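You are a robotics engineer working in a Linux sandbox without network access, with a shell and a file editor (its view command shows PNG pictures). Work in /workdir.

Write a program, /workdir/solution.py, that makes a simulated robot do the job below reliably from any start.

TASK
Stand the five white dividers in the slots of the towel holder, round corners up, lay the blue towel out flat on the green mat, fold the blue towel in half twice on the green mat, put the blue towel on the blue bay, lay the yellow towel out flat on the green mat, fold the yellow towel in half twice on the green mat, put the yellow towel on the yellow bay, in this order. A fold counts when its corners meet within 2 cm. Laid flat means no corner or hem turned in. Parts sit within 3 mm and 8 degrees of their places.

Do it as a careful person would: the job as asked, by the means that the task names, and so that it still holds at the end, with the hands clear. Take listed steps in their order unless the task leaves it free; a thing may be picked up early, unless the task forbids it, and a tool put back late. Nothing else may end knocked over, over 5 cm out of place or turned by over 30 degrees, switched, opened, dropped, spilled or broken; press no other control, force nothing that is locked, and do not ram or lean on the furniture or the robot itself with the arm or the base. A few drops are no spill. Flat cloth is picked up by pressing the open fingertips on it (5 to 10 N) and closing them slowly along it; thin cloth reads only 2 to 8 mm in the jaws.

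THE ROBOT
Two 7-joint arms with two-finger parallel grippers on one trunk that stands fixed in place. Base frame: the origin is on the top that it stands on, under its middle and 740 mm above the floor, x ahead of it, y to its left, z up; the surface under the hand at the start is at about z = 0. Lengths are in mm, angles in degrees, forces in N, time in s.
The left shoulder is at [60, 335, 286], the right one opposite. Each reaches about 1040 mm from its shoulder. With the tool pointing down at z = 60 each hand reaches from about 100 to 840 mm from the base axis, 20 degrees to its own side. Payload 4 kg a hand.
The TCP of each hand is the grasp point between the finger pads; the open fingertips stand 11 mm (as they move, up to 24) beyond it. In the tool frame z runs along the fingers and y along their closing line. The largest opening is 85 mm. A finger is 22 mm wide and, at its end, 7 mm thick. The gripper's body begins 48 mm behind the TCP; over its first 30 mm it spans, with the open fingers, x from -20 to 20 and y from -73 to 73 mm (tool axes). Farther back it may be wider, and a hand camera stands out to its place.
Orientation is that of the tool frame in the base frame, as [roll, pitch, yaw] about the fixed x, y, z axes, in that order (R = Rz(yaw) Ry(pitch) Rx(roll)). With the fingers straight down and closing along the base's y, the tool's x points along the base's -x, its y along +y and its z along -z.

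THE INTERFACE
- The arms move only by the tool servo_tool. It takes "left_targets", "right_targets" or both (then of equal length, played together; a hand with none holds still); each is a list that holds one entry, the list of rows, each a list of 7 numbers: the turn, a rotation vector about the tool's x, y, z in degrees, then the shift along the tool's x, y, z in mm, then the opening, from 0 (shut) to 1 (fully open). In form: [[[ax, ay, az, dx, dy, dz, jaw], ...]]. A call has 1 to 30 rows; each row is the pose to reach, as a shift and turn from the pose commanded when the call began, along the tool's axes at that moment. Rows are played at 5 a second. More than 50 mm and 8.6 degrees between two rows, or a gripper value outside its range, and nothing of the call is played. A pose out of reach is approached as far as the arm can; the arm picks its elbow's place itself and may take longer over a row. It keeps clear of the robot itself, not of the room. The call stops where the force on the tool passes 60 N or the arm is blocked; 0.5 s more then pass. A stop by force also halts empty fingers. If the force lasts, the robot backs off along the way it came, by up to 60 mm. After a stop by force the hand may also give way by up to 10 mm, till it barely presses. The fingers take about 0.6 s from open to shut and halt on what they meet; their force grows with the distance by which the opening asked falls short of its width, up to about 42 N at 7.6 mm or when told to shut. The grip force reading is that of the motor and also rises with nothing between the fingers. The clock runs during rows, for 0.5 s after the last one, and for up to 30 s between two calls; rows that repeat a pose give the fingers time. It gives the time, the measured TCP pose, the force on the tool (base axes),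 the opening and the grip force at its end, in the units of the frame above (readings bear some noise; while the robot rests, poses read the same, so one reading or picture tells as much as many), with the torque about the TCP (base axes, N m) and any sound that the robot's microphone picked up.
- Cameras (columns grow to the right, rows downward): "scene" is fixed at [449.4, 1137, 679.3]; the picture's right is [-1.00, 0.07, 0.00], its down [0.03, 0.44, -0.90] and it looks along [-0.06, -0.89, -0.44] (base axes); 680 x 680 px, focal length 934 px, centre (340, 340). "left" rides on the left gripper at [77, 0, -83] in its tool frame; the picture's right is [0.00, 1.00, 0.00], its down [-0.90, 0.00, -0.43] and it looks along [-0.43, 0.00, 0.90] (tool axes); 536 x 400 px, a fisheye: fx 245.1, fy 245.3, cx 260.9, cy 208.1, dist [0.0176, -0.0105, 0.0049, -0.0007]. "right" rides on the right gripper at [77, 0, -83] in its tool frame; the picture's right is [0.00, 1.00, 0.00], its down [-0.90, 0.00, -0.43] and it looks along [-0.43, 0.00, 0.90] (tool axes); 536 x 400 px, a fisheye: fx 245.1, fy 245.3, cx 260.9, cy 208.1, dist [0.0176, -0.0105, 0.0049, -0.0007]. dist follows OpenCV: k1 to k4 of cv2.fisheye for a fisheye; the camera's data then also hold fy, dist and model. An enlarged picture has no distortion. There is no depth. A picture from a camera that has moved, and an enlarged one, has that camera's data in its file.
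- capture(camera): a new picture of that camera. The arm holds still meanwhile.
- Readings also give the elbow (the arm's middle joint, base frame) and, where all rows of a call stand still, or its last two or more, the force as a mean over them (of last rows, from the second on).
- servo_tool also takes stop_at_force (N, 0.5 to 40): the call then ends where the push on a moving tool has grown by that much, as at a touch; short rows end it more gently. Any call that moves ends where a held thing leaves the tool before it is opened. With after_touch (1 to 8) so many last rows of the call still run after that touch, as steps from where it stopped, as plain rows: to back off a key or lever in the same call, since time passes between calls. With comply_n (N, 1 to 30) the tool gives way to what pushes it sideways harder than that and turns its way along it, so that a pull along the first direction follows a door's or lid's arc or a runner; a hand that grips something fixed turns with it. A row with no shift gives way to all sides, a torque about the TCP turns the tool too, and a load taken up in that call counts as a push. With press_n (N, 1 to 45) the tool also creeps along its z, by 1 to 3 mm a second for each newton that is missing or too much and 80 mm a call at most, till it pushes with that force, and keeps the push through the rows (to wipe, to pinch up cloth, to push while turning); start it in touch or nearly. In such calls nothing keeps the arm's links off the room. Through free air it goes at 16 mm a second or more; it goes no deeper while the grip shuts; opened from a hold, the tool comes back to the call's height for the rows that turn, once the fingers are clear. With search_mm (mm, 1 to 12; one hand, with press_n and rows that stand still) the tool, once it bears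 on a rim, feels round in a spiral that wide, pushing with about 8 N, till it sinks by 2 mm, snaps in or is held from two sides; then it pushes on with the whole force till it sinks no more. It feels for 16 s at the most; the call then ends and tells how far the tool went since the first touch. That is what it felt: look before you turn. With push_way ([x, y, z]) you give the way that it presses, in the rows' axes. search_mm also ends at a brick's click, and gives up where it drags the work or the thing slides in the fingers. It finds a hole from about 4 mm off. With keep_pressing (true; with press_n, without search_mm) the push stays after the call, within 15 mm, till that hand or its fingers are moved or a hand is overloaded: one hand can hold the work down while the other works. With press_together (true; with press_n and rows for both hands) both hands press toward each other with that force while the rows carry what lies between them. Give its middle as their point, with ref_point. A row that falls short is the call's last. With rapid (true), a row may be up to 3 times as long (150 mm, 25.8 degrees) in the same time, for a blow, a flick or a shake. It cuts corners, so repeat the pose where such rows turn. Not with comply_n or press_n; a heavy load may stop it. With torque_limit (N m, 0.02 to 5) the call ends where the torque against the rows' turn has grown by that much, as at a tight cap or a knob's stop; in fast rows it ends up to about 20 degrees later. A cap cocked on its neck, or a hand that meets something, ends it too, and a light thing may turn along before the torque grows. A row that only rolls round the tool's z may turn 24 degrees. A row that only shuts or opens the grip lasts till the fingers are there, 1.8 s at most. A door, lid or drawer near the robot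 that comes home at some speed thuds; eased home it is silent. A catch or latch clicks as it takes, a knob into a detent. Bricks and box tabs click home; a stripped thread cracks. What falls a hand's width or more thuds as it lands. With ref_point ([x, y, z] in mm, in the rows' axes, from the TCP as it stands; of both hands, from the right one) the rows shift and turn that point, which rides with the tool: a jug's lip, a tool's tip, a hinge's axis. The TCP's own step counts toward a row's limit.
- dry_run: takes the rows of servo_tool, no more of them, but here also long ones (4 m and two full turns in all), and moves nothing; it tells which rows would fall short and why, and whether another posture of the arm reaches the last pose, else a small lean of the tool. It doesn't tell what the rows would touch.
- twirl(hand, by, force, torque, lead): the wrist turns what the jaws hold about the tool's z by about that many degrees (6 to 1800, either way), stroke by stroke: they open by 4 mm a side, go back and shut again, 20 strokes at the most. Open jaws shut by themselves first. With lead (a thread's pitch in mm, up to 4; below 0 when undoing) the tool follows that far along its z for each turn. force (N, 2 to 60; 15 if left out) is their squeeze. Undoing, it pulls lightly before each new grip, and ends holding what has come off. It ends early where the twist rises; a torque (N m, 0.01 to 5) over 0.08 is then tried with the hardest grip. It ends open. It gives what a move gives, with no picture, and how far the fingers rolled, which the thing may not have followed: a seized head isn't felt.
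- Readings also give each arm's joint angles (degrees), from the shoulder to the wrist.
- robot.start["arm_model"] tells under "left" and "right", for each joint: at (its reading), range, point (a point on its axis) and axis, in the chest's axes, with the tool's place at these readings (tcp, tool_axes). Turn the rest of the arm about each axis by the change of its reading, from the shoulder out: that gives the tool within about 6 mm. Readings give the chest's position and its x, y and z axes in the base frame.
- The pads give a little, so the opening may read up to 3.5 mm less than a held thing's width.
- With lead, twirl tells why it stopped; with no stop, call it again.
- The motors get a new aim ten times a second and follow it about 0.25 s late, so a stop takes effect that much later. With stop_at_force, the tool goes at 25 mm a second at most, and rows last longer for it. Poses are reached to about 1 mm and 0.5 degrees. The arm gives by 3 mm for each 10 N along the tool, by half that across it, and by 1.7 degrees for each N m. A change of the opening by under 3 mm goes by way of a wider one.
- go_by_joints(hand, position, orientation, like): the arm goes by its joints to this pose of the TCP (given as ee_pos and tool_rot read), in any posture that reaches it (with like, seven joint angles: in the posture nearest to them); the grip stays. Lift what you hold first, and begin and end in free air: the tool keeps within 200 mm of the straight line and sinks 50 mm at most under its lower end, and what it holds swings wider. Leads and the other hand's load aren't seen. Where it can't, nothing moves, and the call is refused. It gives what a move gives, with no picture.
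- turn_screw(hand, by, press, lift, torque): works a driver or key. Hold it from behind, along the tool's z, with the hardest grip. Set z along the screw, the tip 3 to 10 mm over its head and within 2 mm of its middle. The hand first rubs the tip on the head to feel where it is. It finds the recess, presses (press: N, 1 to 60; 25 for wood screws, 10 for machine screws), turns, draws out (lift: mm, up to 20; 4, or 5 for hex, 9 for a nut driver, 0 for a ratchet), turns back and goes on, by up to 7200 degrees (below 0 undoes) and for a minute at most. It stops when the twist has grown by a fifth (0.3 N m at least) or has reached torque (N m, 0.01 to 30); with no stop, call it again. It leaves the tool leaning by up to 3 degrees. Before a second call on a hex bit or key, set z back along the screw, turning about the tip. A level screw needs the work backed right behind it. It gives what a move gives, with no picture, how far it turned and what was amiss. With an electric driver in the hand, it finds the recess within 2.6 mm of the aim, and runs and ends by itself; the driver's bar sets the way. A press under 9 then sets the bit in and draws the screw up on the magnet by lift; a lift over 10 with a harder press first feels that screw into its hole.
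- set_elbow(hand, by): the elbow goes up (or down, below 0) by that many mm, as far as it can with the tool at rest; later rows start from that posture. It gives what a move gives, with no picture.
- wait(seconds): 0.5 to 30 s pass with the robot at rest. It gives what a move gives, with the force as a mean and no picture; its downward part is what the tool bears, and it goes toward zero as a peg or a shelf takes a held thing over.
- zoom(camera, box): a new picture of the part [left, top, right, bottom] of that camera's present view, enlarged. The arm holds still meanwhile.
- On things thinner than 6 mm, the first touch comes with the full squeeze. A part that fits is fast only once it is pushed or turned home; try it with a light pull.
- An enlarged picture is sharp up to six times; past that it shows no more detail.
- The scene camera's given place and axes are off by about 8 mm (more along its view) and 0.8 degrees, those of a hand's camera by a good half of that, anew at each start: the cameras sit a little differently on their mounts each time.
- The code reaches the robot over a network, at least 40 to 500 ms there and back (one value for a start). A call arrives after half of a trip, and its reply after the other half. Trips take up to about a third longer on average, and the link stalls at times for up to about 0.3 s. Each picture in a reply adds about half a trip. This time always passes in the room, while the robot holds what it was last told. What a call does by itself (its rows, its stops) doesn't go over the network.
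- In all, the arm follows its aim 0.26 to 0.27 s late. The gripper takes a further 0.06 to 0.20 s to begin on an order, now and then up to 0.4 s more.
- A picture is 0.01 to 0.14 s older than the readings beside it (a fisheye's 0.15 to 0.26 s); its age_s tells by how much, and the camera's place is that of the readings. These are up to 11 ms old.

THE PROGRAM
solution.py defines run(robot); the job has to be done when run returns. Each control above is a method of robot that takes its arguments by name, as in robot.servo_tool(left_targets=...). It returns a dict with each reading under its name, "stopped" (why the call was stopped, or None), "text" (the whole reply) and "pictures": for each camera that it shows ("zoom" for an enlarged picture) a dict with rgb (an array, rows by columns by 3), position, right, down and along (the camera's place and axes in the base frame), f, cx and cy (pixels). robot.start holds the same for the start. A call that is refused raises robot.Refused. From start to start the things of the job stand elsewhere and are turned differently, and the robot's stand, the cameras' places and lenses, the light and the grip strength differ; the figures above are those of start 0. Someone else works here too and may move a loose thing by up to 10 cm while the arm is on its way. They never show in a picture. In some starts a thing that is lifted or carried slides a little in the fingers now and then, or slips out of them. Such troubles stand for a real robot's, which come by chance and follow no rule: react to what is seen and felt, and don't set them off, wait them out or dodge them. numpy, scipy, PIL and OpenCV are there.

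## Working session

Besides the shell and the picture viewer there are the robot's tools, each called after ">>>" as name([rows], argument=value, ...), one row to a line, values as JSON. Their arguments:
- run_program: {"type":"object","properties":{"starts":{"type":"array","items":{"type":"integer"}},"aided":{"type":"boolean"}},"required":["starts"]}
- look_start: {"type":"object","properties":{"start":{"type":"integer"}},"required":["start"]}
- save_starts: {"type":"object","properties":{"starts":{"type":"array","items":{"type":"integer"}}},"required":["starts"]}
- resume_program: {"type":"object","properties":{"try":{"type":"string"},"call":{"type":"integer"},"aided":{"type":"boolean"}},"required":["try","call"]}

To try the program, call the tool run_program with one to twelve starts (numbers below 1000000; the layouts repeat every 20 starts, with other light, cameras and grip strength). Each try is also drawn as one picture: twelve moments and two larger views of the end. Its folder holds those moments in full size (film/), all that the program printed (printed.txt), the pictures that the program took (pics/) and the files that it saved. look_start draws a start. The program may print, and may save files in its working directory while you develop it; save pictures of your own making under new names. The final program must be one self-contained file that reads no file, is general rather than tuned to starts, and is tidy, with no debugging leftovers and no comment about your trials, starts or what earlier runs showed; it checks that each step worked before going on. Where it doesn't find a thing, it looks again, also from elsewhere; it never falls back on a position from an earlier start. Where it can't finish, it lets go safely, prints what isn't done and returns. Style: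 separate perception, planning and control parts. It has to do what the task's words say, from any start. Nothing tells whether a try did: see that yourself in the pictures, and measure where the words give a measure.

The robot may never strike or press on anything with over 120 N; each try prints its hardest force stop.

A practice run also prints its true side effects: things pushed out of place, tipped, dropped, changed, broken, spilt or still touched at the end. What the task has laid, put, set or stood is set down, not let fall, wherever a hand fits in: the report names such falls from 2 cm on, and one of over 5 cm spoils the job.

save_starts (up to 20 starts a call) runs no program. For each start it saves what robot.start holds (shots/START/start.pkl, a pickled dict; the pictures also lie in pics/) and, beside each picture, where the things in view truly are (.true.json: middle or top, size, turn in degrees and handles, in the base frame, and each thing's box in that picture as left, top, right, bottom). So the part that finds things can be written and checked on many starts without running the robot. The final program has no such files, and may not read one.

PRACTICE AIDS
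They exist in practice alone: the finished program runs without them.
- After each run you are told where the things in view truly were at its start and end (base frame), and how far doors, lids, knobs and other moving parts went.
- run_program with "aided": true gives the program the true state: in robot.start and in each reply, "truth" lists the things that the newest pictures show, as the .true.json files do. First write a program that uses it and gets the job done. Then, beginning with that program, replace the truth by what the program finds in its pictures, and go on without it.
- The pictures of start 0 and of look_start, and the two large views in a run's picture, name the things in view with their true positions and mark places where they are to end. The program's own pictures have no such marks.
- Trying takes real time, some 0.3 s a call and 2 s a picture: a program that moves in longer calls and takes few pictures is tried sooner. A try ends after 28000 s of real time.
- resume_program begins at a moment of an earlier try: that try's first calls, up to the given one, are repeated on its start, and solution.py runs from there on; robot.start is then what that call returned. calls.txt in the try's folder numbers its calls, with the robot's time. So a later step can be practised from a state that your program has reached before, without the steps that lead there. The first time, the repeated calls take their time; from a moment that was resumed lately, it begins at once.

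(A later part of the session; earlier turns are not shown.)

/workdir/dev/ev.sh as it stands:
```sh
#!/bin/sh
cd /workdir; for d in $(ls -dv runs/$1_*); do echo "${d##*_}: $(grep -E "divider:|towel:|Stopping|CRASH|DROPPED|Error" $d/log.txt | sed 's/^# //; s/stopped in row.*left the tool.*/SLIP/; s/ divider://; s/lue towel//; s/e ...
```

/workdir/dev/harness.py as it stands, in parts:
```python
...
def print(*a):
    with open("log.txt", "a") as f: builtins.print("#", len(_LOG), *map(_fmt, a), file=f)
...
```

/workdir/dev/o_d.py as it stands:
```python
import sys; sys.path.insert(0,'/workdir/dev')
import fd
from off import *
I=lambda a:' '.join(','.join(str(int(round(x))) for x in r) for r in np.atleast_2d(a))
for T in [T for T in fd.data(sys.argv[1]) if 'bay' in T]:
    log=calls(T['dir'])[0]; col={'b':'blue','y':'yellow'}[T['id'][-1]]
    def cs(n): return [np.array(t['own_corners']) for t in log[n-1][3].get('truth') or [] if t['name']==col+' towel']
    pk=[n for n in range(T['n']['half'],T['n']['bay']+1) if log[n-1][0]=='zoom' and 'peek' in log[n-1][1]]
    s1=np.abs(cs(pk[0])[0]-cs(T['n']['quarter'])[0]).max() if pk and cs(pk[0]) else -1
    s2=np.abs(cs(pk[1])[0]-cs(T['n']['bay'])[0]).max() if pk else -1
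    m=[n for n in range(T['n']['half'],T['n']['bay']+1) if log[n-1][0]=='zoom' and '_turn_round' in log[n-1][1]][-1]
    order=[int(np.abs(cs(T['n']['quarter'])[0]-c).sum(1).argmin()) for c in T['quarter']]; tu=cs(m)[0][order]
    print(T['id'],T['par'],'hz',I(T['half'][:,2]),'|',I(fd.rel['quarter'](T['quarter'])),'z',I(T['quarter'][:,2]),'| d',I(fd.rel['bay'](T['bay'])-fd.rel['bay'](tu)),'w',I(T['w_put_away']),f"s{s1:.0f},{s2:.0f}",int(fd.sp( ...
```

>>> run_program(starts=[53,54,55,56,57,58,60,61,62,63,64,65], aided=true)

```text
start 53: the program ran to its end; ended at 1249 s after 403 calls; force stops 0; side effects: none; picture: runs/096_start53/film.png
truly, at the start (base frame, mm): white divider middle [625.0, -400.0, 44.0], turned 14.0 degrees; white divider middle [615.0, -359.0, 44.0], turned 14.0 degrees; white divider middle [604.0, -319.0, 44.0], turned 14.0 degrees; white divider middle [594.0, -278.0, 44.0], turned 14.0 degrees; white divider middle [583.0, -237.0, 44.0], turned 14.0 degrees; blue towel middle [281.0, 348.0, 23.0], its own corners [[221.0, 386.0, 3.0], [297.0, 330.0, 4.0], [364.0, 234.0, 12.0], [226.0, 411.0, 38.0]], 27% lying open; green mat top [365.0, 60.0, 0.0], turned -90.0 degrees; blue bay top [305.0, -237.0, 12.0], turned -90.0 degrees; yellow towel middle [481.0, 348.0, 23.0], its own corners [[421.0, 386.0, 3.0], [497.0, 330.0, 4.0], [566.0, 236.0, 12.0], [426.0, 409.0, 37.0]], 27% lying open; yellow bay top [305.0, -433.0, 12.0], turned -90.0 degrees; wooden towel holder middle [315.0, -335.0, 13.0], turned -90.0 degrees; divider stand middle [604.0, -319.0, 9.0], turned 14.0 degrees
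truly, at the end (base frame, mm): white divider middle [625.0, -400.0, 44.0], turned 14.0 degrees; white divider middle [615.0, -359.0, 44.0], turned 14.0 degrees; white divider middle [604.0, -319.0, 44.0], turned 14.0 degrees; white divider middle [594.0, -278.0, 44.0], turned 14.0 degrees; white divider middle [583.0, -237.0, 44.0], turned 14.0 degrees; blue towel middle [306.0, -240.0, 23.0], its own corners [[253.0, -309.0, 15.0], [238.0, -308.0, 21.0], [245.0, -307.0, 30.0], [250.0, -305.0, 36.0]], 26% lying open; green mat top [365.0, 60.0, 0.0], turned -90.0 degrees; blue bay top [305.0, -238.0, 12.0], turned -90.0 degrees; yellow towel middle [309.0, -435.0, 24.0], its own corners [[253.0, -500.0, 15.0], [239.0, -498.0, 22.0], [244.0, -492.0, 29.0], [249.0, -499.0, 33.0]], 26% lying open; yellow bay top [305.0, -433.0, 12.0], turned -90.0 degrees; wooden towel holder middle [315.0, -335.0, 13.0], turned -90.0 degrees; divider stand middle [604.0, -319.0, 9.0], turned 14.0 degrees

start 54: the program ran to its end; ended at 1221 s after 417 calls; force stops 0; side effects: none; picture: runs/096_start54/film.png
truly, at the start (base frame, mm): white divider middle [545.0, -398.0, 44.0], turned -6.0 degrees; white divider middle [549.0, -357.0, 44.0], turned -6.0 degrees; white divider middle [553.0, -315.0, 44.0], turned -6.0 degrees; white divider middle [557.0, -273.0, 44.0], turned -6.0 degrees; white divider middle [561.0, -231.0, 44.0], turned -6.0 degrees; blue towel middle [281.0, 348.0, 23.0], its own corners [[221.0, 386.0, 3.0], [297.0, 330.0, 4.0], [364.0, 234.0, 12.0], [226.0, 411.0, 38.0]], 27% lying open; green mat top [365.0, 60.0, 0.0], turned -90.0 degrees; blue bay top [305.0, -237.0, 12.0], turned -90.0 degrees; yellow towel middle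 [481.0, 348.0, 23.0], its own corners [[421.0, 386.0, 3.0], [497.0, 330.0, 4.0], [566.0, 236.0, 12.0], [426.0, 409.0, 37.0]], 27% lying open; yellow bay top [305.0, -433.0, 12.0], turned -90.0 degrees; divider stand middle [553.0, -315.0, 9.0], turned -6.0 degrees; wooden towel holder middle [315.0, -335.0, 13.0], turned -90.0 degrees
truly, at the end (base frame, mm): white divider middle [545.0, -398.0, 44.0], turned -6.0 degrees; white divider middle [549.0, -357.0, 44.0], turned -6.0 degrees; white divider middle [553.0, -315.0, 44.0], turned -6.0 degrees; white divider middle [557.0, -273.0, 44.0], turned -6.0 degrees; white divider middle [561.0, -231.0, 44.0], turned -6.0 degrees; blue towel middle [297.0, -236.0, 23.0], its own corners [[230.0, -295.0, 15.0], [219.0, -291.0, 22.0], [223.0, -294.0, 30.0], [242.0, -299.0, 35.0]], 26% lying open; green mat top [365.0, 60.0, 0.0], turned -90.0 degrees; blue bay top [305.0, -237.0, 12.0], turned -90.0 degrees; yellow towel middle [302.0, -427.0, 24.0], its own corners [[261.0, -489.0, 20.0], [246.0, -489.0, 38.0], [233.0, -492.0, 21.0], [234.0, -494.0, 15.0]], 28% lying open; yellow bay top [305.0, -432.0, 12.0], turned -90.0 degrees; divider stand middle [553.0, -315.0, 9.0], turned -6.0 degrees; wooden towel holder middle [315.0, -335.0, 13.0], turned -90.0 degrees

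start 55: the program ran to its end; ended at 1230 s after 417 calls; force stops 0; side effects: none; picture: runs/096_start55/film.png
truly, at the start (base frame, mm): white divider middle [553.0, -442.0, 44.0], turned 3.0 degrees; white divider middle [551.0, -400.0, 44.0], turned 3.0 degrees; white divider middle [549.0, -359.0, 44.0], turned 3.0 degrees; white divider middle [548.0, -317.0, 44.0], turned 3.0 degrees; white divider middle [546.0, -275.0, 44.0], turned 3.0 degrees; blue towel middle [281.0, 348.0, 23.0], its own corners [[221.0, 386.0, 3.0], [297.0, 330.0, 4.0], [364.0, 234.0, 12.0], [226.0, 411.0, 38.0]], 27% lying open; green mat top [365.0, 60.0, 0.0], turned -90.0 degrees; blue bay top [305.0, -237.0, 12.0], turned -90.0 degrees; yellow towel middle [481.0, 348.0, 23.0], its own corners [[421.0, 386.0, 3.0], [497.0, 330.0, 4.0], [566.0, 236.0, 12.0], [426.0, 409.0, 37.0]], 27% lying open; yellow bay top [305.0, -433.0, 12.0], turned -90.0 degrees; divider stand middle [549.0, -359.0, 9.0], turned 3.0 degrees; wooden towel holder middle [315.0, -335.0, 13.0], turned -90.0 degrees
truly, at the end (base frame, mm): white divider middle [553.0, -442.0, 44.0], turned 3.0 degrees; white divider middle [551.0, -400.0, 44.0], turned 3.0 degrees; white divider middle [549.0, -359.0, 44.0], turned 3.0 degrees; white divider middle [548.0, -317.0, 44.0], turned 3.0 degrees; white divider middle [546.0, -275.0, 44.0], turned 3.0 degrees; blue towel middle [303.0, -234.0, 23.0], its own corners [[242.0, -293.0, 16.0], [228.0, -287.0, 16.0], [230.0, -291.0, 28.0], [245.0, -297.0, 34.0]], 27% lying open; green mat top [365.0, 60.0, 0.0], turned -90.0 degrees; blue bay top [305.0, -237.0, 12.0], turned -90.0 degrees; yellow towel middle [304.0, -425.0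, 25.0], its own corners [[235.0, -480.0, 15.0], [247.0, -490.0, 35.0], [229.0, -485.0, 22.0], [236.0, -484.0, 20.0]], 27% lying open; yellow bay top [305.0, -432.0, 12.0], turned -90.0 degrees; divider stand middle [549.0, -359.0, 9.0], turned 3.0 degrees; wooden towel holder middle [315.0, -335.0, 13.0], turned -90.0 degrees

start 56: the program ran to its end; ended at 1125 s after 393 calls; force stops 0; side effects: none; picture: runs/096_start56/film.png
truly, at the start (base frame, mm): white divider middle [588.0, -394.0, 44.0], turned 20.0 degrees; white divider middle [573.0, -355.0, 44.0], turned 20.0 degrees; white divider middle [559.0, -315.0, 44.0], turned 20.0 degrees; white divider middle [545.0, -276.0, 44.0], turned 20.0 degrees; white divider middle [530.0, -236.0, 44.0], turned 20.0 degrees; blue towel middle [281.0, 348.0, 23.0], its own corners [[221.0, 386.0, 3.0], [297.0, 330.0, 4.0], [364.0, 234.0, 12.0], [226.0, 411.0, 38.0]], 27% lying open; green mat top [365.0, 60.0, 0.0], turned -90.0 degrees; blue bay top [305.0, -237.0, 12.0], turned -90.0 degrees; yellow towel middle [481.0, 348.0, 23.0], its own corners [[421.0, 386.0, 3.0], [497.0, 330.0, 4.0], [566.0, 236.0, 12.0], [426.0, 409.0, 37.0]], 27% lying open; yellow bay top [305.0, -433.0, 12.0], turned -90.0 degrees; divider stand middle [559.0, -315.0, 9.0], turned 20.0 degrees; wooden towel holder middle [315.0, -335.0, 13.0], turned -90.0 degrees
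truly, at the end (base frame, mm): white divider middle [588.0, -394.0, 44.0], turned 20.0 degrees; white divider middle [573.0, -355.0, 44.0], turned 20.0 degrees; white divider middle [559.0, -315.0, 44.0], turned 20.0 degrees; white divider middle [545.0, -276.0, 44.0], turned 20.0 degrees; white divider middle [530.0, -236.0, 44.0], turned 20.0 degrees; blue towel middle [306.0, -233.0, 23.0], its own corners [[245.0, -287.0, 15.0], [232.0, -294.0, 22.0], [236.0, -295.0, 29.0], [245.0, -289.0, 35.0]], 27% lying open; green mat top [365.0, 60.0, 0.0], turned -90.0 degrees; blue bay top [305.0, -237.0, 12.0], turned -90.0 degrees; yellow towel middle [305.0, -429.0, 24.0], its own corners [[241.0, -492.0, 15.0], [250.0, -494.0, 36.0], [236.0, -493.0, 25.0], [234.0, -495.0, 19.0]], 27% lying open; yellow bay top [305.0, -432.0, 12.0], turned -90.0 degrees; divider stand middle [559.0, -315.0, 9.0], turned 20.0 degrees; wooden towel holder middle [315.0, -335.0, 13.0], turned -90.0 degrees

start 57: the program ran to its end; ended at 1159 s after 403 calls; force stops 0; side effects: none; picture: runs/096_start57/film.png
truly, at the start (base frame, mm): white divider middle [570.0, -392.0, 44.0], turned 3.0 degrees; white divider middle [568.0, -350.0, 44.0], turned 3.0 degrees; white divider middle [566.0, -308.0, 44.0], turned 3.0 degrees; white divider middle [563.0, -266.0, 44.0], turned 3.0 degrees; white divider middle [561.0, -224.0, 44.0], turned 3.0 degrees; blue towel middle [281.0, 348.0, 23.0], its own corners [[221.0, 386.0, 3.0], [297.0, 330.0, 4.0], [364.0, 234.0, 12.0], [226.0, 411.0, 38.0]], 27% lying open; green mat top [365.0, 60.0, 0.0], turned -90.0 degrees; blue bay top [305.0, -237.0, 12.0], turned -90.0 degrees; yellow towel middle [481.0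, 348.0, 23.0], its own corners [[421.0, 386.0, 3.0], [497.0, 330.0, 4.0], [566.0, 236.0, 12.0], [426.0, 409.0, 37.0]], 27% lying open; yellow bay top [305.0, -433.0, 12.0], turned -90.0 degrees; divider stand middle [566.0, -308.0, 9.0], turned 3.0 degrees; wooden towel holder middle [315.0, -335.0, 13.0], turned -90.0 degrees
truly, at the end (base frame, mm): white divider middle [570.0, -392.0, 44.0], turned 3.0 degrees; white divider middle [568.0, -350.0, 44.0], turned 3.0 degrees; white divider middle [566.0, -308.0, 44.0], turned 3.0 degrees; white divider middle [563.0, -266.0, 44.0], turned 3.0 degrees; white divider middle [561.0, -224.0, 44.0], turned 3.0 degrees; blue towel middle [304.0, -231.0, 24.0], its own corners [[251.0, -298.0, 15.0], [234.0, -302.0, 20.0], [238.0, -295.0, 27.0], [245.0, -293.0, 36.0]], 28% lying open; green mat top [365.0, 60.0, 0.0], turned -90.0 degrees; blue bay top [305.0, -237.0, 12.0], turned -90.0 degrees; yellow towel middle [305.0, -438.0, 24.0], its own corners [[250.0, -508.0, 15.0], [240.0, -509.0, 24.0], [242.0, -496.0, 29.0], [248.0, -500.0, 36.0]], 26% lying open; yellow bay top [305.0, -432.0, 12.0], turned -90.0 degrees; divider stand middle [566.0, -308.0, 9.0], turned 3.0 degrees; wooden towel holder middle [315.0, -335.0, 13.0], turned -90.0 degrees

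start 58: the program ran to its end; ended at 1243 s after 402 calls; force stops 0; side effects: none; picture: runs/096_start58/film.png
truly, at the start (base frame, mm): white divider middle [623.0, -383.0, 44.0], turned 27.0 degrees; white divider middle [604.0, -346.0, 44.0], turned 27.0 degrees; white divider middle [585.0, -309.0, 44.0], turned 27.0 degrees; white divider middle [566.0, -271.0, 44.0], turned 27.0 degrees; white divider middle [547.0, -234.0, 44.0], turned 27.0 degrees; blue towel middle [281.0, 348.0, 23.0], its own corners [[221.0, 386.0, 3.0], [297.0, 330.0, 4.0], [364.0, 234.0, 12.0], [226.0, 411.0, 38.0]], 27% lying open; green mat top [365.0, 60.0, 0.0], turned -90.0 degrees; blue bay top [305.0, -237.0, 12.0], turned -90.0 degrees; yellow towel middle [481.0, 348.0, 23.0], its own corners [[421.0, 386.0, 3.0], [497.0, 330.0, 4.0], [566.0, 236.0, 12.0], [426.0, 409.0, 37.0]], 27% lying open; yellow bay top [305.0, -433.0, 12.0], turned -90.0 degrees; divider stand middle [585.0, -309.0, 9.0], turned 27.0 degrees; wooden towel holder middle [315.0, -335.0, 13.0], turned -90.0 degrees
truly, at the end (base frame, mm): white divider middle [623.0, -383.0, 44.0], turned 27.0 degrees; white divider middle [604.0, -346.0, 44.0], turned 27.0 degrees; white divider middle [585.0, -309.0, 44.0], turned 27.0 degrees; white divider middle [566.0, -271.0, 44.0], turned 27.0 degrees; white divider middle [547.0, -234.0, 44.0], turned 27.0 degrees; blue towel middle [303.0, -232.0, 23.0], its own corners [[242.0, -289.0, 15.0], [228.0, -289.0, 22.0], [233.0, -292.0, 27.0], [241.0, -288.0, 34.0]], 27% lying open; green mat top [365.0, 60.0, 0.0], turned -90.0 degrees; blue bay top [305.0, -237.0, 12.0], turned -90.0 degrees; yellow towel middle [303.0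, -432.0, 24.0], its own corners [[242.0, -498.0, 15.0], [235.0, -499.0, 22.0], [235.0, -491.0, 30.0], [248.0, -498.0, 33.0]], 26% lying open; yellow bay top [305.0, -432.0, 12.0], turned -90.0 degrees; wooden towel holder middle [315.0, -335.0, 13.0], turned -90.0 degrees; divider stand middle [585.0, -309.0, 9.0], turned 27.0 degrees

start 60: the program ran to its end; ended at 1240 s after 393 calls; force stops 0; side effects: none; picture: runs/096_start60/film.png
truly, at the start (base frame, mm): white divider middle [599.0, -442.0, 44.0], turned 18.0 degrees; white divider middle [586.0, -402.0, 44.0], turned 18.0 degrees; white divider middle [573.0, -362.0, 44.0], turned 18.0 degrees; white divider middle [560.0, -322.0, 44.0], turned 18.0 degrees; white divider middle [547.0, -282.0, 44.0], turned 18.0 degrees; blue towel middle [281.0, 348.0, 23.0], its own corners [[221.0, 386.0, 3.0], [297.0, 330.0, 4.0], [364.0, 234.0, 12.0], [226.0, 411.0, 38.0]], 27% lying open; green mat top [365.0, 60.0, 0.0], turned -90.0 degrees; blue bay top [305.0, -237.0, 12.0], turned -90.0 degrees; yellow towel middle [481.0, 348.0, 23.0], its own corners [[421.0, 386.0, 3.0], [497.0, 330.0, 4.0], [566.0, 236.0, 12.0], [426.0, 409.0, 37.0]], 27% lying open; yellow bay top [305.0, -433.0, 12.0], turned -90.0 degrees; divider stand middle [573.0, -362.0, 9.0], turned 18.0 degrees; wooden towel holder middle [315.0, -335.0, 13.0], turned -90.0 degrees
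truly, at the end (base frame, mm): white divider middle [599.0, -442.0, 44.0], turned 18.0 degrees; white divider middle [586.0, -402.0, 44.0], turned 18.0 degrees; white divider middle [573.0, -362.0, 44.0], turned 18.0 degrees; white divider middle [560.0, -322.0, 44.0], turned 18.0 degrees; white divider middle [547.0, -282.0, 44.0], turned 18.0 degrees; blue towel middle [306.0, -238.0, 24.0], its own corners [[244.0, -290.0, 15.0], [231.0, -300.0, 22.0], [234.0, -297.0, 30.0], [243.0, -295.0, 36.0]], 27% lying open; green mat top [365.0, 60.0, 0.0], turned -90.0 degrees; blue bay top [305.0, -237.0, 12.0], turned -90.0 degrees; yellow towel middle [306.0, -434.0, 23.0], its own corners [[243.0, -489.0, 15.0], [230.0, -495.0, 22.0], [233.0, -494.0, 28.0], [248.0, -494.0, 38.0]], 27% lying open; yellow bay top [305.0, -432.0, 12.0], turned -90.0 degrees; divider stand middle [573.0, -362.0, 9.0], turned 18.0 degrees; wooden towel holder middle [315.0, -335.0, 13.0], turned -90.0 degrees

start 61: the program ran to its end; ended at 1135 s after 356 calls; force stops 0; side effects: none; picture: runs/096_start61/film.png
truly, at the start (base frame, mm): white divider middle [578.0, -422.0, 44.0], turned -9.0 degrees; white divider middle [584.0, -380.0, 44.0], turned -9.0 degrees; white divider middle [591.0, -339.0, 44.0], turned -9.0 degrees; white divider middle [598.0, -297.0, 44.0], turned -9.0 degrees; white divider middle [605.0, -256.0, 44.0], turned -9.0 degrees; blue towel middle [281.0, 348.0, 23.0], its own corners [[221.0, 386.0, 3.0], [297.0, 330.0, 4.0], [364.0, 234.0, 12.0], [226.0, 411.0, 38.0]], 27% lying open; green mat top [365.0, 60.0, 0.0], turned -90.0 degrees; blue bay top [305.0, -237.0, 12.0], turned -90.0 degrees; yellow towel middle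 [481.0, 348.0, 23.0], its own corners [[421.0, 386.0, 3.0], [497.0, 330.0, 4.0], [566.0, 236.0, 12.0], [426.0, 409.0, 37.0]], 27% lying open; yellow bay top [305.0, -433.0, 12.0], turned -90.0 degrees; wooden towel holder middle [315.0, -335.0, 13.0], turned -90.0 degrees; divider stand middle [591.0, -339.0, 9.0], turned -9.0 degrees
truly, at the end (base frame, mm): white divider middle [578.0, -422.0, 44.0], turned -9.0 degrees; white divider middle [584.0, -380.0, 44.0], turned -9.0 degrees; white divider middle [591.0, -339.0, 44.0], turned -9.0 degrees; white divider middle [598.0, -297.0, 44.0], turned -9.0 degrees; white divider middle [605.0, -256.0, 44.0], turned -9.0 degrees; blue towel middle [302.0, -231.0, 24.0], its own corners [[230.0, -290.0, 25.0], [228.0, -289.0, 17.0], [239.0, -289.0, 15.0], [237.0, -286.0, 36.0]], 27% lying open; green mat top [365.0, 60.0, 0.0], turned -90.0 degrees; blue bay top [305.0, -237.0, 12.0], turned -90.0 degrees; yellow towel middle [481.0, 349.0, 23.0], its own corners [[421.0, 389.0, 3.0], [497.0, 330.0, 4.0], [562.0, 235.0, 11.0], [426.0, 410.0, 36.0]], 27% lying open; yellow bay top [305.0, -432.0, 12.0], turned -90.0 degrees; divider stand middle [591.0, -339.0, 9.0], turned -9.0 degrees; wooden towel holder middle [315.0, -335.0, 13.0], turned -90.0 degrees

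start 62: the program ran to its end; ended at 1341 s after 433 calls; force stops 0; side effects: none; picture: runs/096_start62/film.png
truly, at the start (base frame, mm): white divider middle [542.0, -426.0, 44.0], turned -4.0 degrees; white divider middle [545.0, -384.0, 44.0], turned -4.0 degrees; white divider middle [548.0, -342.0, 44.0], turned -4.0 degrees; white divider middle [551.0, -300.0, 44.0], turned -4.0 degrees; white divider middle [553.0, -258.0, 44.0], turned -4.0 degrees; blue towel middle [281.0, 348.0, 23.0], its own corners [[221.0, 386.0, 3.0], [297.0, 330.0, 4.0], [364.0, 234.0, 12.0], [226.0, 411.0, 38.0]], 27% lying open; green mat top [365.0, 60.0, 0.0], turned -90.0 degrees; blue bay top [305.0, -237.0, 12.0], turned -90.0 degrees; yellow towel middle [481.0, 348.0, 23.0], its own corners [[421.0, 386.0, 3.0], [497.0, 330.0, 4.0], [566.0, 236.0, 12.0], [426.0, 409.0, 37.0]], 27% lying open; yellow bay top [305.0, -433.0, 12.0], turned -90.0 degrees; wooden towel holder middle [315.0, -335.0, 13.0], turned -90.0 degrees; divider stand middle [548.0, -342.0, 9.0], turned -4.0 degrees
truly, at the end (base frame, mm): white divider middle [542.0, -426.0, 44.0], turned -4.0 degrees; white divider middle [545.0, -384.0, 44.0], turned -4.0 degrees; white divider middle [548.0, -342.0, 44.0], turned -4.0 degrees; white divider middle [551.0, -300.0, 44.0], turned -4.0 degrees; white divider middle [553.0, -258.0, 44.0], turned -4.0 degrees; blue towel middle [309.0, -238.0, 24.0], its own corners [[249.0, -297.0, 15.0], [249.0, -296.0, 35.0], [239.0, -300.0, 24.0], [236.0, -301.0, 18.0]], 27% lying open; green mat top [365.0, 60.0, 0.0], turned -90.0 degrees; blue bay top [305.0, -237.0, 12.0], turned -90.0 degrees; yellow towel middle [304.0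, -425.0, 23.0], its own corners [[242.0, -491.0, 15.0], [230.0, -489.0, 24.0], [229.0, -472.0, 27.0], [249.0, -491.0, 36.0]], 28% lying open; yellow bay top [305.0, -432.0, 12.0], turned -90.0 degrees; divider stand middle [548.0, -342.0, 9.0], turned -4.0 degrees; wooden towel holder middle [315.0, -335.0, 13.0], turned -90.0 degrees

start 63: the program ran to its end; ended at 1296 s after 433 calls; force stops 0; side effects: none; picture: runs/096_start63/film.png
truly, at the start (base frame, mm): white divider middle [599.0, -400.0, 44.0], turned -1.0 degrees; white divider middle [600.0, -358.0, 44.0], turned -1.0 degrees; white divider middle [600.0, -316.0, 44.0], turned -1.0 degrees; white divider middle [601.0, -274.0, 44.0], turned -1.0 degrees; white divider middle [602.0, -232.0, 44.0], turned -1.0 degrees; blue towel middle [281.0, 348.0, 23.0], its own corners [[221.0, 386.0, 3.0], [297.0, 330.0, 4.0], [364.0, 234.0, 12.0], [226.0, 411.0, 38.0]], 27% lying open; green mat top [365.0, 60.0, 0.0], turned -90.0 degrees; blue bay top [305.0, -237.0, 12.0], turned -90.0 degrees; yellow towel middle [481.0, 348.0, 23.0], its own corners [[421.0, 386.0, 3.0], [497.0, 330.0, 4.0], [566.0, 236.0, 12.0], [426.0, 409.0, 37.0]], 27% lying open; yellow bay top [305.0, -433.0, 12.0], turned -90.0 degrees; divider stand middle [600.0, -316.0, 9.0], turned -1.0 degrees; wooden towel holder middle [315.0, -335.0, 13.0], turned -90.0 degrees
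truly, at the end (base frame, mm): white divider middle [599.0, -400.0, 44.0], turned -1.0 degrees; white divider middle [600.0, -358.0, 44.0], turned -1.0 degrees; white divider middle [600.0, -316.0, 44.0], turned -1.0 degrees; white divider middle [601.0, -274.0, 44.0], turned -1.0 degrees; white divider middle [602.0, -232.0, 44.0], turned -1.0 degrees; blue towel middle [305.0, -234.0, 23.0], its own corners [[252.0, -302.0, 16.0], [238.0, -305.0, 21.0], [244.0, -305.0, 28.0], [251.0, -296.0, 35.0]], 26% lying open; green mat top [365.0, 60.0, 0.0], turned -90.0 degrees; blue bay top [305.0, -237.0, 12.0], turned -90.0 degrees; yellow towel middle [309.0, -426.0, 24.0], its own corners [[251.0, -468.0, 15.0], [245.0, -486.0, 16.0], [230.0, -488.0, 23.0], [239.0, -490.0, 31.0]], 27% lying open; yellow bay top [305.0, -432.0, 12.0], turned -90.0 degrees; wooden towel holder middle [315.0, -335.0, 13.0], turned -90.0 degrees; divider stand middle [600.0, -316.0, 9.0], turned -1.0 degrees

start 64: the program ran to its end; ended at 1281 s after 430 calls; force stops 0; side effects: none; picture: runs/096_start64/film.png
truly, at the start (base frame, mm): white divider middle [559.0, -425.0, 44.0], turned 7.0 degrees; white divider middle [554.0, -383.0, 44.0], turned 7.0 degrees; white divider middle [548.0, -342.0, 44.0], turned 7.0 degrees; white divider middle [543.0, -300.0, 44.0], turned 7.0 degrees; white divider middle [538.0, -258.0, 44.0], turned 7.0 degrees; blue towel middle [281.0, 348.0, 23.0], its own corners [[221.0, 386.0, 3.0], [297.0, 330.0, 4.0], [364.0, 234.0, 12.0], [226.0, 411.0, 38.0]], 27% lying open; green mat top [365.0, 60.0, 0.0], turned -90.0 degrees; blue bay top [305.0, -237.0, 12.0], turned -90.0 degrees; yellow towel middle [481.0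, 348.0, 23.0], its own corners [[421.0, 386.0, 3.0], [497.0, 330.0, 4.0], [566.0, 236.0, 12.0], [426.0, 409.0, 37.0]], 27% lying open; yellow bay top [305.0, -433.0, 12.0], turned -90.0 degrees; divider stand middle [548.0, -342.0, 9.0], turned 7.0 degrees; wooden towel holder middle [315.0, -335.0, 13.0], turned -90.0 degrees
truly, at the end (base frame, mm): white divider middle [559.0, -425.0, 44.0], turned 7.0 degrees; white divider middle [554.0, -383.0, 44.0], turned 7.0 degrees; white divider middle [548.0, -342.0, 44.0], turned 7.0 degrees; white divider middle [543.0, -300.0, 44.0], turned 7.0 degrees; white divider middle [538.0, -258.0, 44.0], turned 7.0 degrees; blue towel middle [303.0, -237.0, 23.0], its own corners [[247.0, -303.0, 15.0], [236.0, -306.0, 21.0], [241.0, -305.0, 30.0], [246.0, -302.0, 36.0]], 26% lying open; green mat top [365.0, 60.0, 0.0], turned -90.0 degrees; blue bay top [305.0, -237.0, 12.0], turned -90.0 degrees; yellow towel middle [385.0, 74.0, 5.0], its own corners [[509.0, -66.0, 12.0], [522.0, 207.0, 11.0], [245.0, 208.0, 3.0], [293.0, -62.0, 5.0]], 93% lying open; yellow bay top [305.0, -432.0, 12.0], turned -90.0 degrees; divider stand middle [548.0, -342.0, 9.0], turned 7.0 degrees; wooden towel holder middle [315.0, -335.0, 13.0], turned -90.0 degrees

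start 65: the program ran to its end; ended at 1180 s after 412 calls; force stops 0; side effects: none; picture: runs/096_start65/film.png
truly, at the start (base frame, mm): white divider middle [565.0, -410.0, 44.0], turned -21.0 degrees; white divider middle [580.0, -370.0, 44.0], turned -21.0 degrees; white divider middle [595.0, -331.0, 44.0], turned -21.0 degrees; white divider middle [610.0, -292.0, 44.0], turned -21.0 degrees; white divider middle [624.0, -253.0, 44.0], turned -21.0 degrees; blue towel middle [281.0, 348.0, 23.0], its own corners [[221.0, 386.0, 3.0], [297.0, 330.0, 4.0], [364.0, 234.0, 12.0], [226.0, 411.0, 38.0]], 27% lying open; green mat top [365.0, 60.0, 0.0], turned -90.0 degrees; blue bay top [305.0, -237.0, 12.0], turned -90.0 degrees; yellow towel middle [481.0, 348.0, 23.0], its own corners [[421.0, 386.0, 3.0], [497.0, 330.0, 4.0], [566.0, 236.0, 12.0], [426.0, 409.0, 37.0]], 27% lying open; yellow bay top [305.0, -433.0, 12.0], turned -90.0 degrees; divider stand middle [595.0, -331.0, 9.0], turned -21.0 degrees; wooden towel holder middle [315.0, -335.0, 13.0], turned -90.0 degrees
truly, at the end (base frame, mm): white divider middle [565.0, -410.0, 44.0], turned -21.0 degrees; white divider middle [580.0, -370.0, 44.0], turned -21.0 degrees; white divider middle [595.0, -331.0, 44.0], turned -21.0 degrees; white divider middle [610.0, -292.0, 44.0], turned -21.0 degrees; white divider middle [624.0, -253.0, 44.0], turned -21.0 degrees; blue towel middle [301.0, -237.0, 23.0], its own corners [[244.0, -306.0, 15.0], [236.0, -310.0, 24.0], [237.0, -296.0, 27.0], [244.0, -297.0, 33.0]], 27% lying open; green mat top [365.0, 60.0, 0.0], turned -90.0 degrees; blue bay top [305.0, -237.0, 12.0], turned -90.0 degrees; yellow towel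 middle [454.0, 50.0, 6.0], its own corners [[509.0, 184.0, 19.0], [529.0, -83.0, 9.0], [527.0, -78.0, 3.0], [511.0, 192.0, 4.0]], 51% lying open; yellow bay top [305.0, -432.0, 12.0], turned -90.0 degrees; divider stand middle [595.0, -331.0, 9.0], turned -21.0 degrees; wooden towel holder middle [315.0, -335.0, 13.0], turned -90.0 degrees
```

```bash
cd /workdir; sh dev/ev.sh 096; python3 dev/fd.py 096 q | grep -E "==|spreads"; python3 dev/o_d.py 096 | cut -d'|' -f1,3 | sed 's/hz [^|]*//'; cat > dev/o_g.py <<'E'
import glob,collections,sys
G=collections.defaultdict(list)
for d in glob.glob(f'/workdir/runs/{sys.argv[1]}_*'):
    for l in open(d+'/log.txt'):
        p=l.split()
        if len(p)>2 and p[2]=='GRIP': G[(('stiff','soft')[int(p[4])],float(p[5]),float(p[6]))].append(f"{p[3][0]}{p[7]}>{p[10]},{p[11]}")
for k in sorted(G): print(k[0],int(k[1]),int(k[2]),*sorted(G[k]))
E
python3 dev/o_g.py 096
```

```text
start53: 
start54: 
start55: 
start56: 
start57: 
start58: 
start60: 
start61: 159 b: it trails too near the holder;
start62: 
start63: 
start64: 377 y: it hangs doubled;429 Stopping the y could not be finished;
start65: 331 y: SLIP;411 Stopping the y could not be finished;
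== {'STACK_PINCH': (4, 62, 12, 22, 6, 3.8)}
   spreads [11, 14, 15, 19, 20, 24, 28]
== {'STACK_PINCH': (4, 62, 14, 16, 6, 3.0)}
   spreads [11, 14, 14, 15, 15, 16, 16, 16, 18, 28, 29]
== {'STACK_PINCH': (4, 62, 9, 18, 6, 3.3)}
   spreads [14, 15, 17]
soft 31 6 l-1>-1,1 l-1>-1,1 l0>0,-1 l6>7,1 r11>11,-1 r2>1,-2 r2>1,0 r2>2,-2 r2>2,-3 r2>2,1 r2>2,1 r2>3,1 r2>3,2
soft 31 10 l0>0,1 l0>0,1 l2>0,-2 l2>2,1 l2>3,1 l5>6,3 r2>2,1 r2>2,2 r2>3,1
soft 37 6 l-1>0,2 l0>-1,2 l0>1,1 l10>10,4 l8>8,2 r2>3,1 r2>3,2
soft 37 10 l-1>0,2 l0>1,2 l0>1,3 l2>1,3 l2>2,1 l9>9,2 r2>2,-3 r2>2,1 r2>2,3 r2>3,0 r2>3,2 r2>3,2 r2>3,2 r4>4,0
soft 42 6 l-1>0,2 l0>0,1 l0>1,1 l10>11,-1 l1>3,3 l5>5,1 r2>2,0 r2>2,1
soft 42 10 l-1>1,3 l1>1,2 l1>2,3 l2>2,2 l3>2,1 l3>4,2 l6>7,3 l8>9,1 r1>2,1 r1>3,2 r1>3,2 r2>3,1 r2>3,1 r2>3,3
soft 47 6 l0>0,1 l1>1,2 l2>2,2 l3>3,-2 r0>1,1
soft 47 10 l1>1,1 l1>1,3 l3>4,2 r2>3,0 r2>3,3
stiff 28 6 l-2>-100,-73 l2>2,-1 l3>4,1 r4>4,0 r5>5,1
stiff 28 10 l3>3,0 r11>11,-1 r5>5,1
stiff 34 6 l10>9,-2 l2>3,1 r15>15,0
stiff 34 10 l-1>-1,2 l5>5,0 l5>6,0 r12>13,-1 r15>15,-5 r1>2,1 r2>3,1
stiff 40 6 l14>13,-2 l15>16,0 r15>15,-4 r2>1,-4 r3>3,1 r4>5,1
stiff 40 10 l0>0,-2 l14>14,-2 l4>5,0 r19>18,0 r2>1,-2 r3>3,-1 r3>4,3
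stiff 46 6 l13>14,-1 l14>14,-2 l6>8,1 r2>3,3 r3>3,1 r4>5,0 r5>5,-1
stiff 46 10 l14>14,-3 l14>15,-5 l6>6,2 l6>7,3 l7>9,2 l7>9,3 r22>21,-1 r2>3,1 r3>3,2 r4>4,2
stiff 52 6 l0>0,2 l6>6,0 l8>9,4 l9>9,2 r2>3,2 r2>3,2 r7>8,0
stiff 52 10 l11>12,-7 l15>15,-5 l16>16,-5 l5>6,0 l7>7,-1 r2>2,1 r2>3,1 r3>4,3
stiff 58 6 r2>3,0 r2>3,2 r3>4,2
stiff 58 10 l7>7,2 r1>4,2 r2>2,3 r2>3,2 r3>3,3 r4>5,3
stiff 64 6 r2>2,2 r2>3,2
stiff 64 10 r9>11,0Traceback (most recent call last):
  File "/workdir/dev/o_d.py", line 10, in <module>
    s2=np.abs(cs(pk[1])[0]-cs(T['n']['bay'])[0]).max() if pk else -1
                 ~~^^^
IndexError: list index out of range
```

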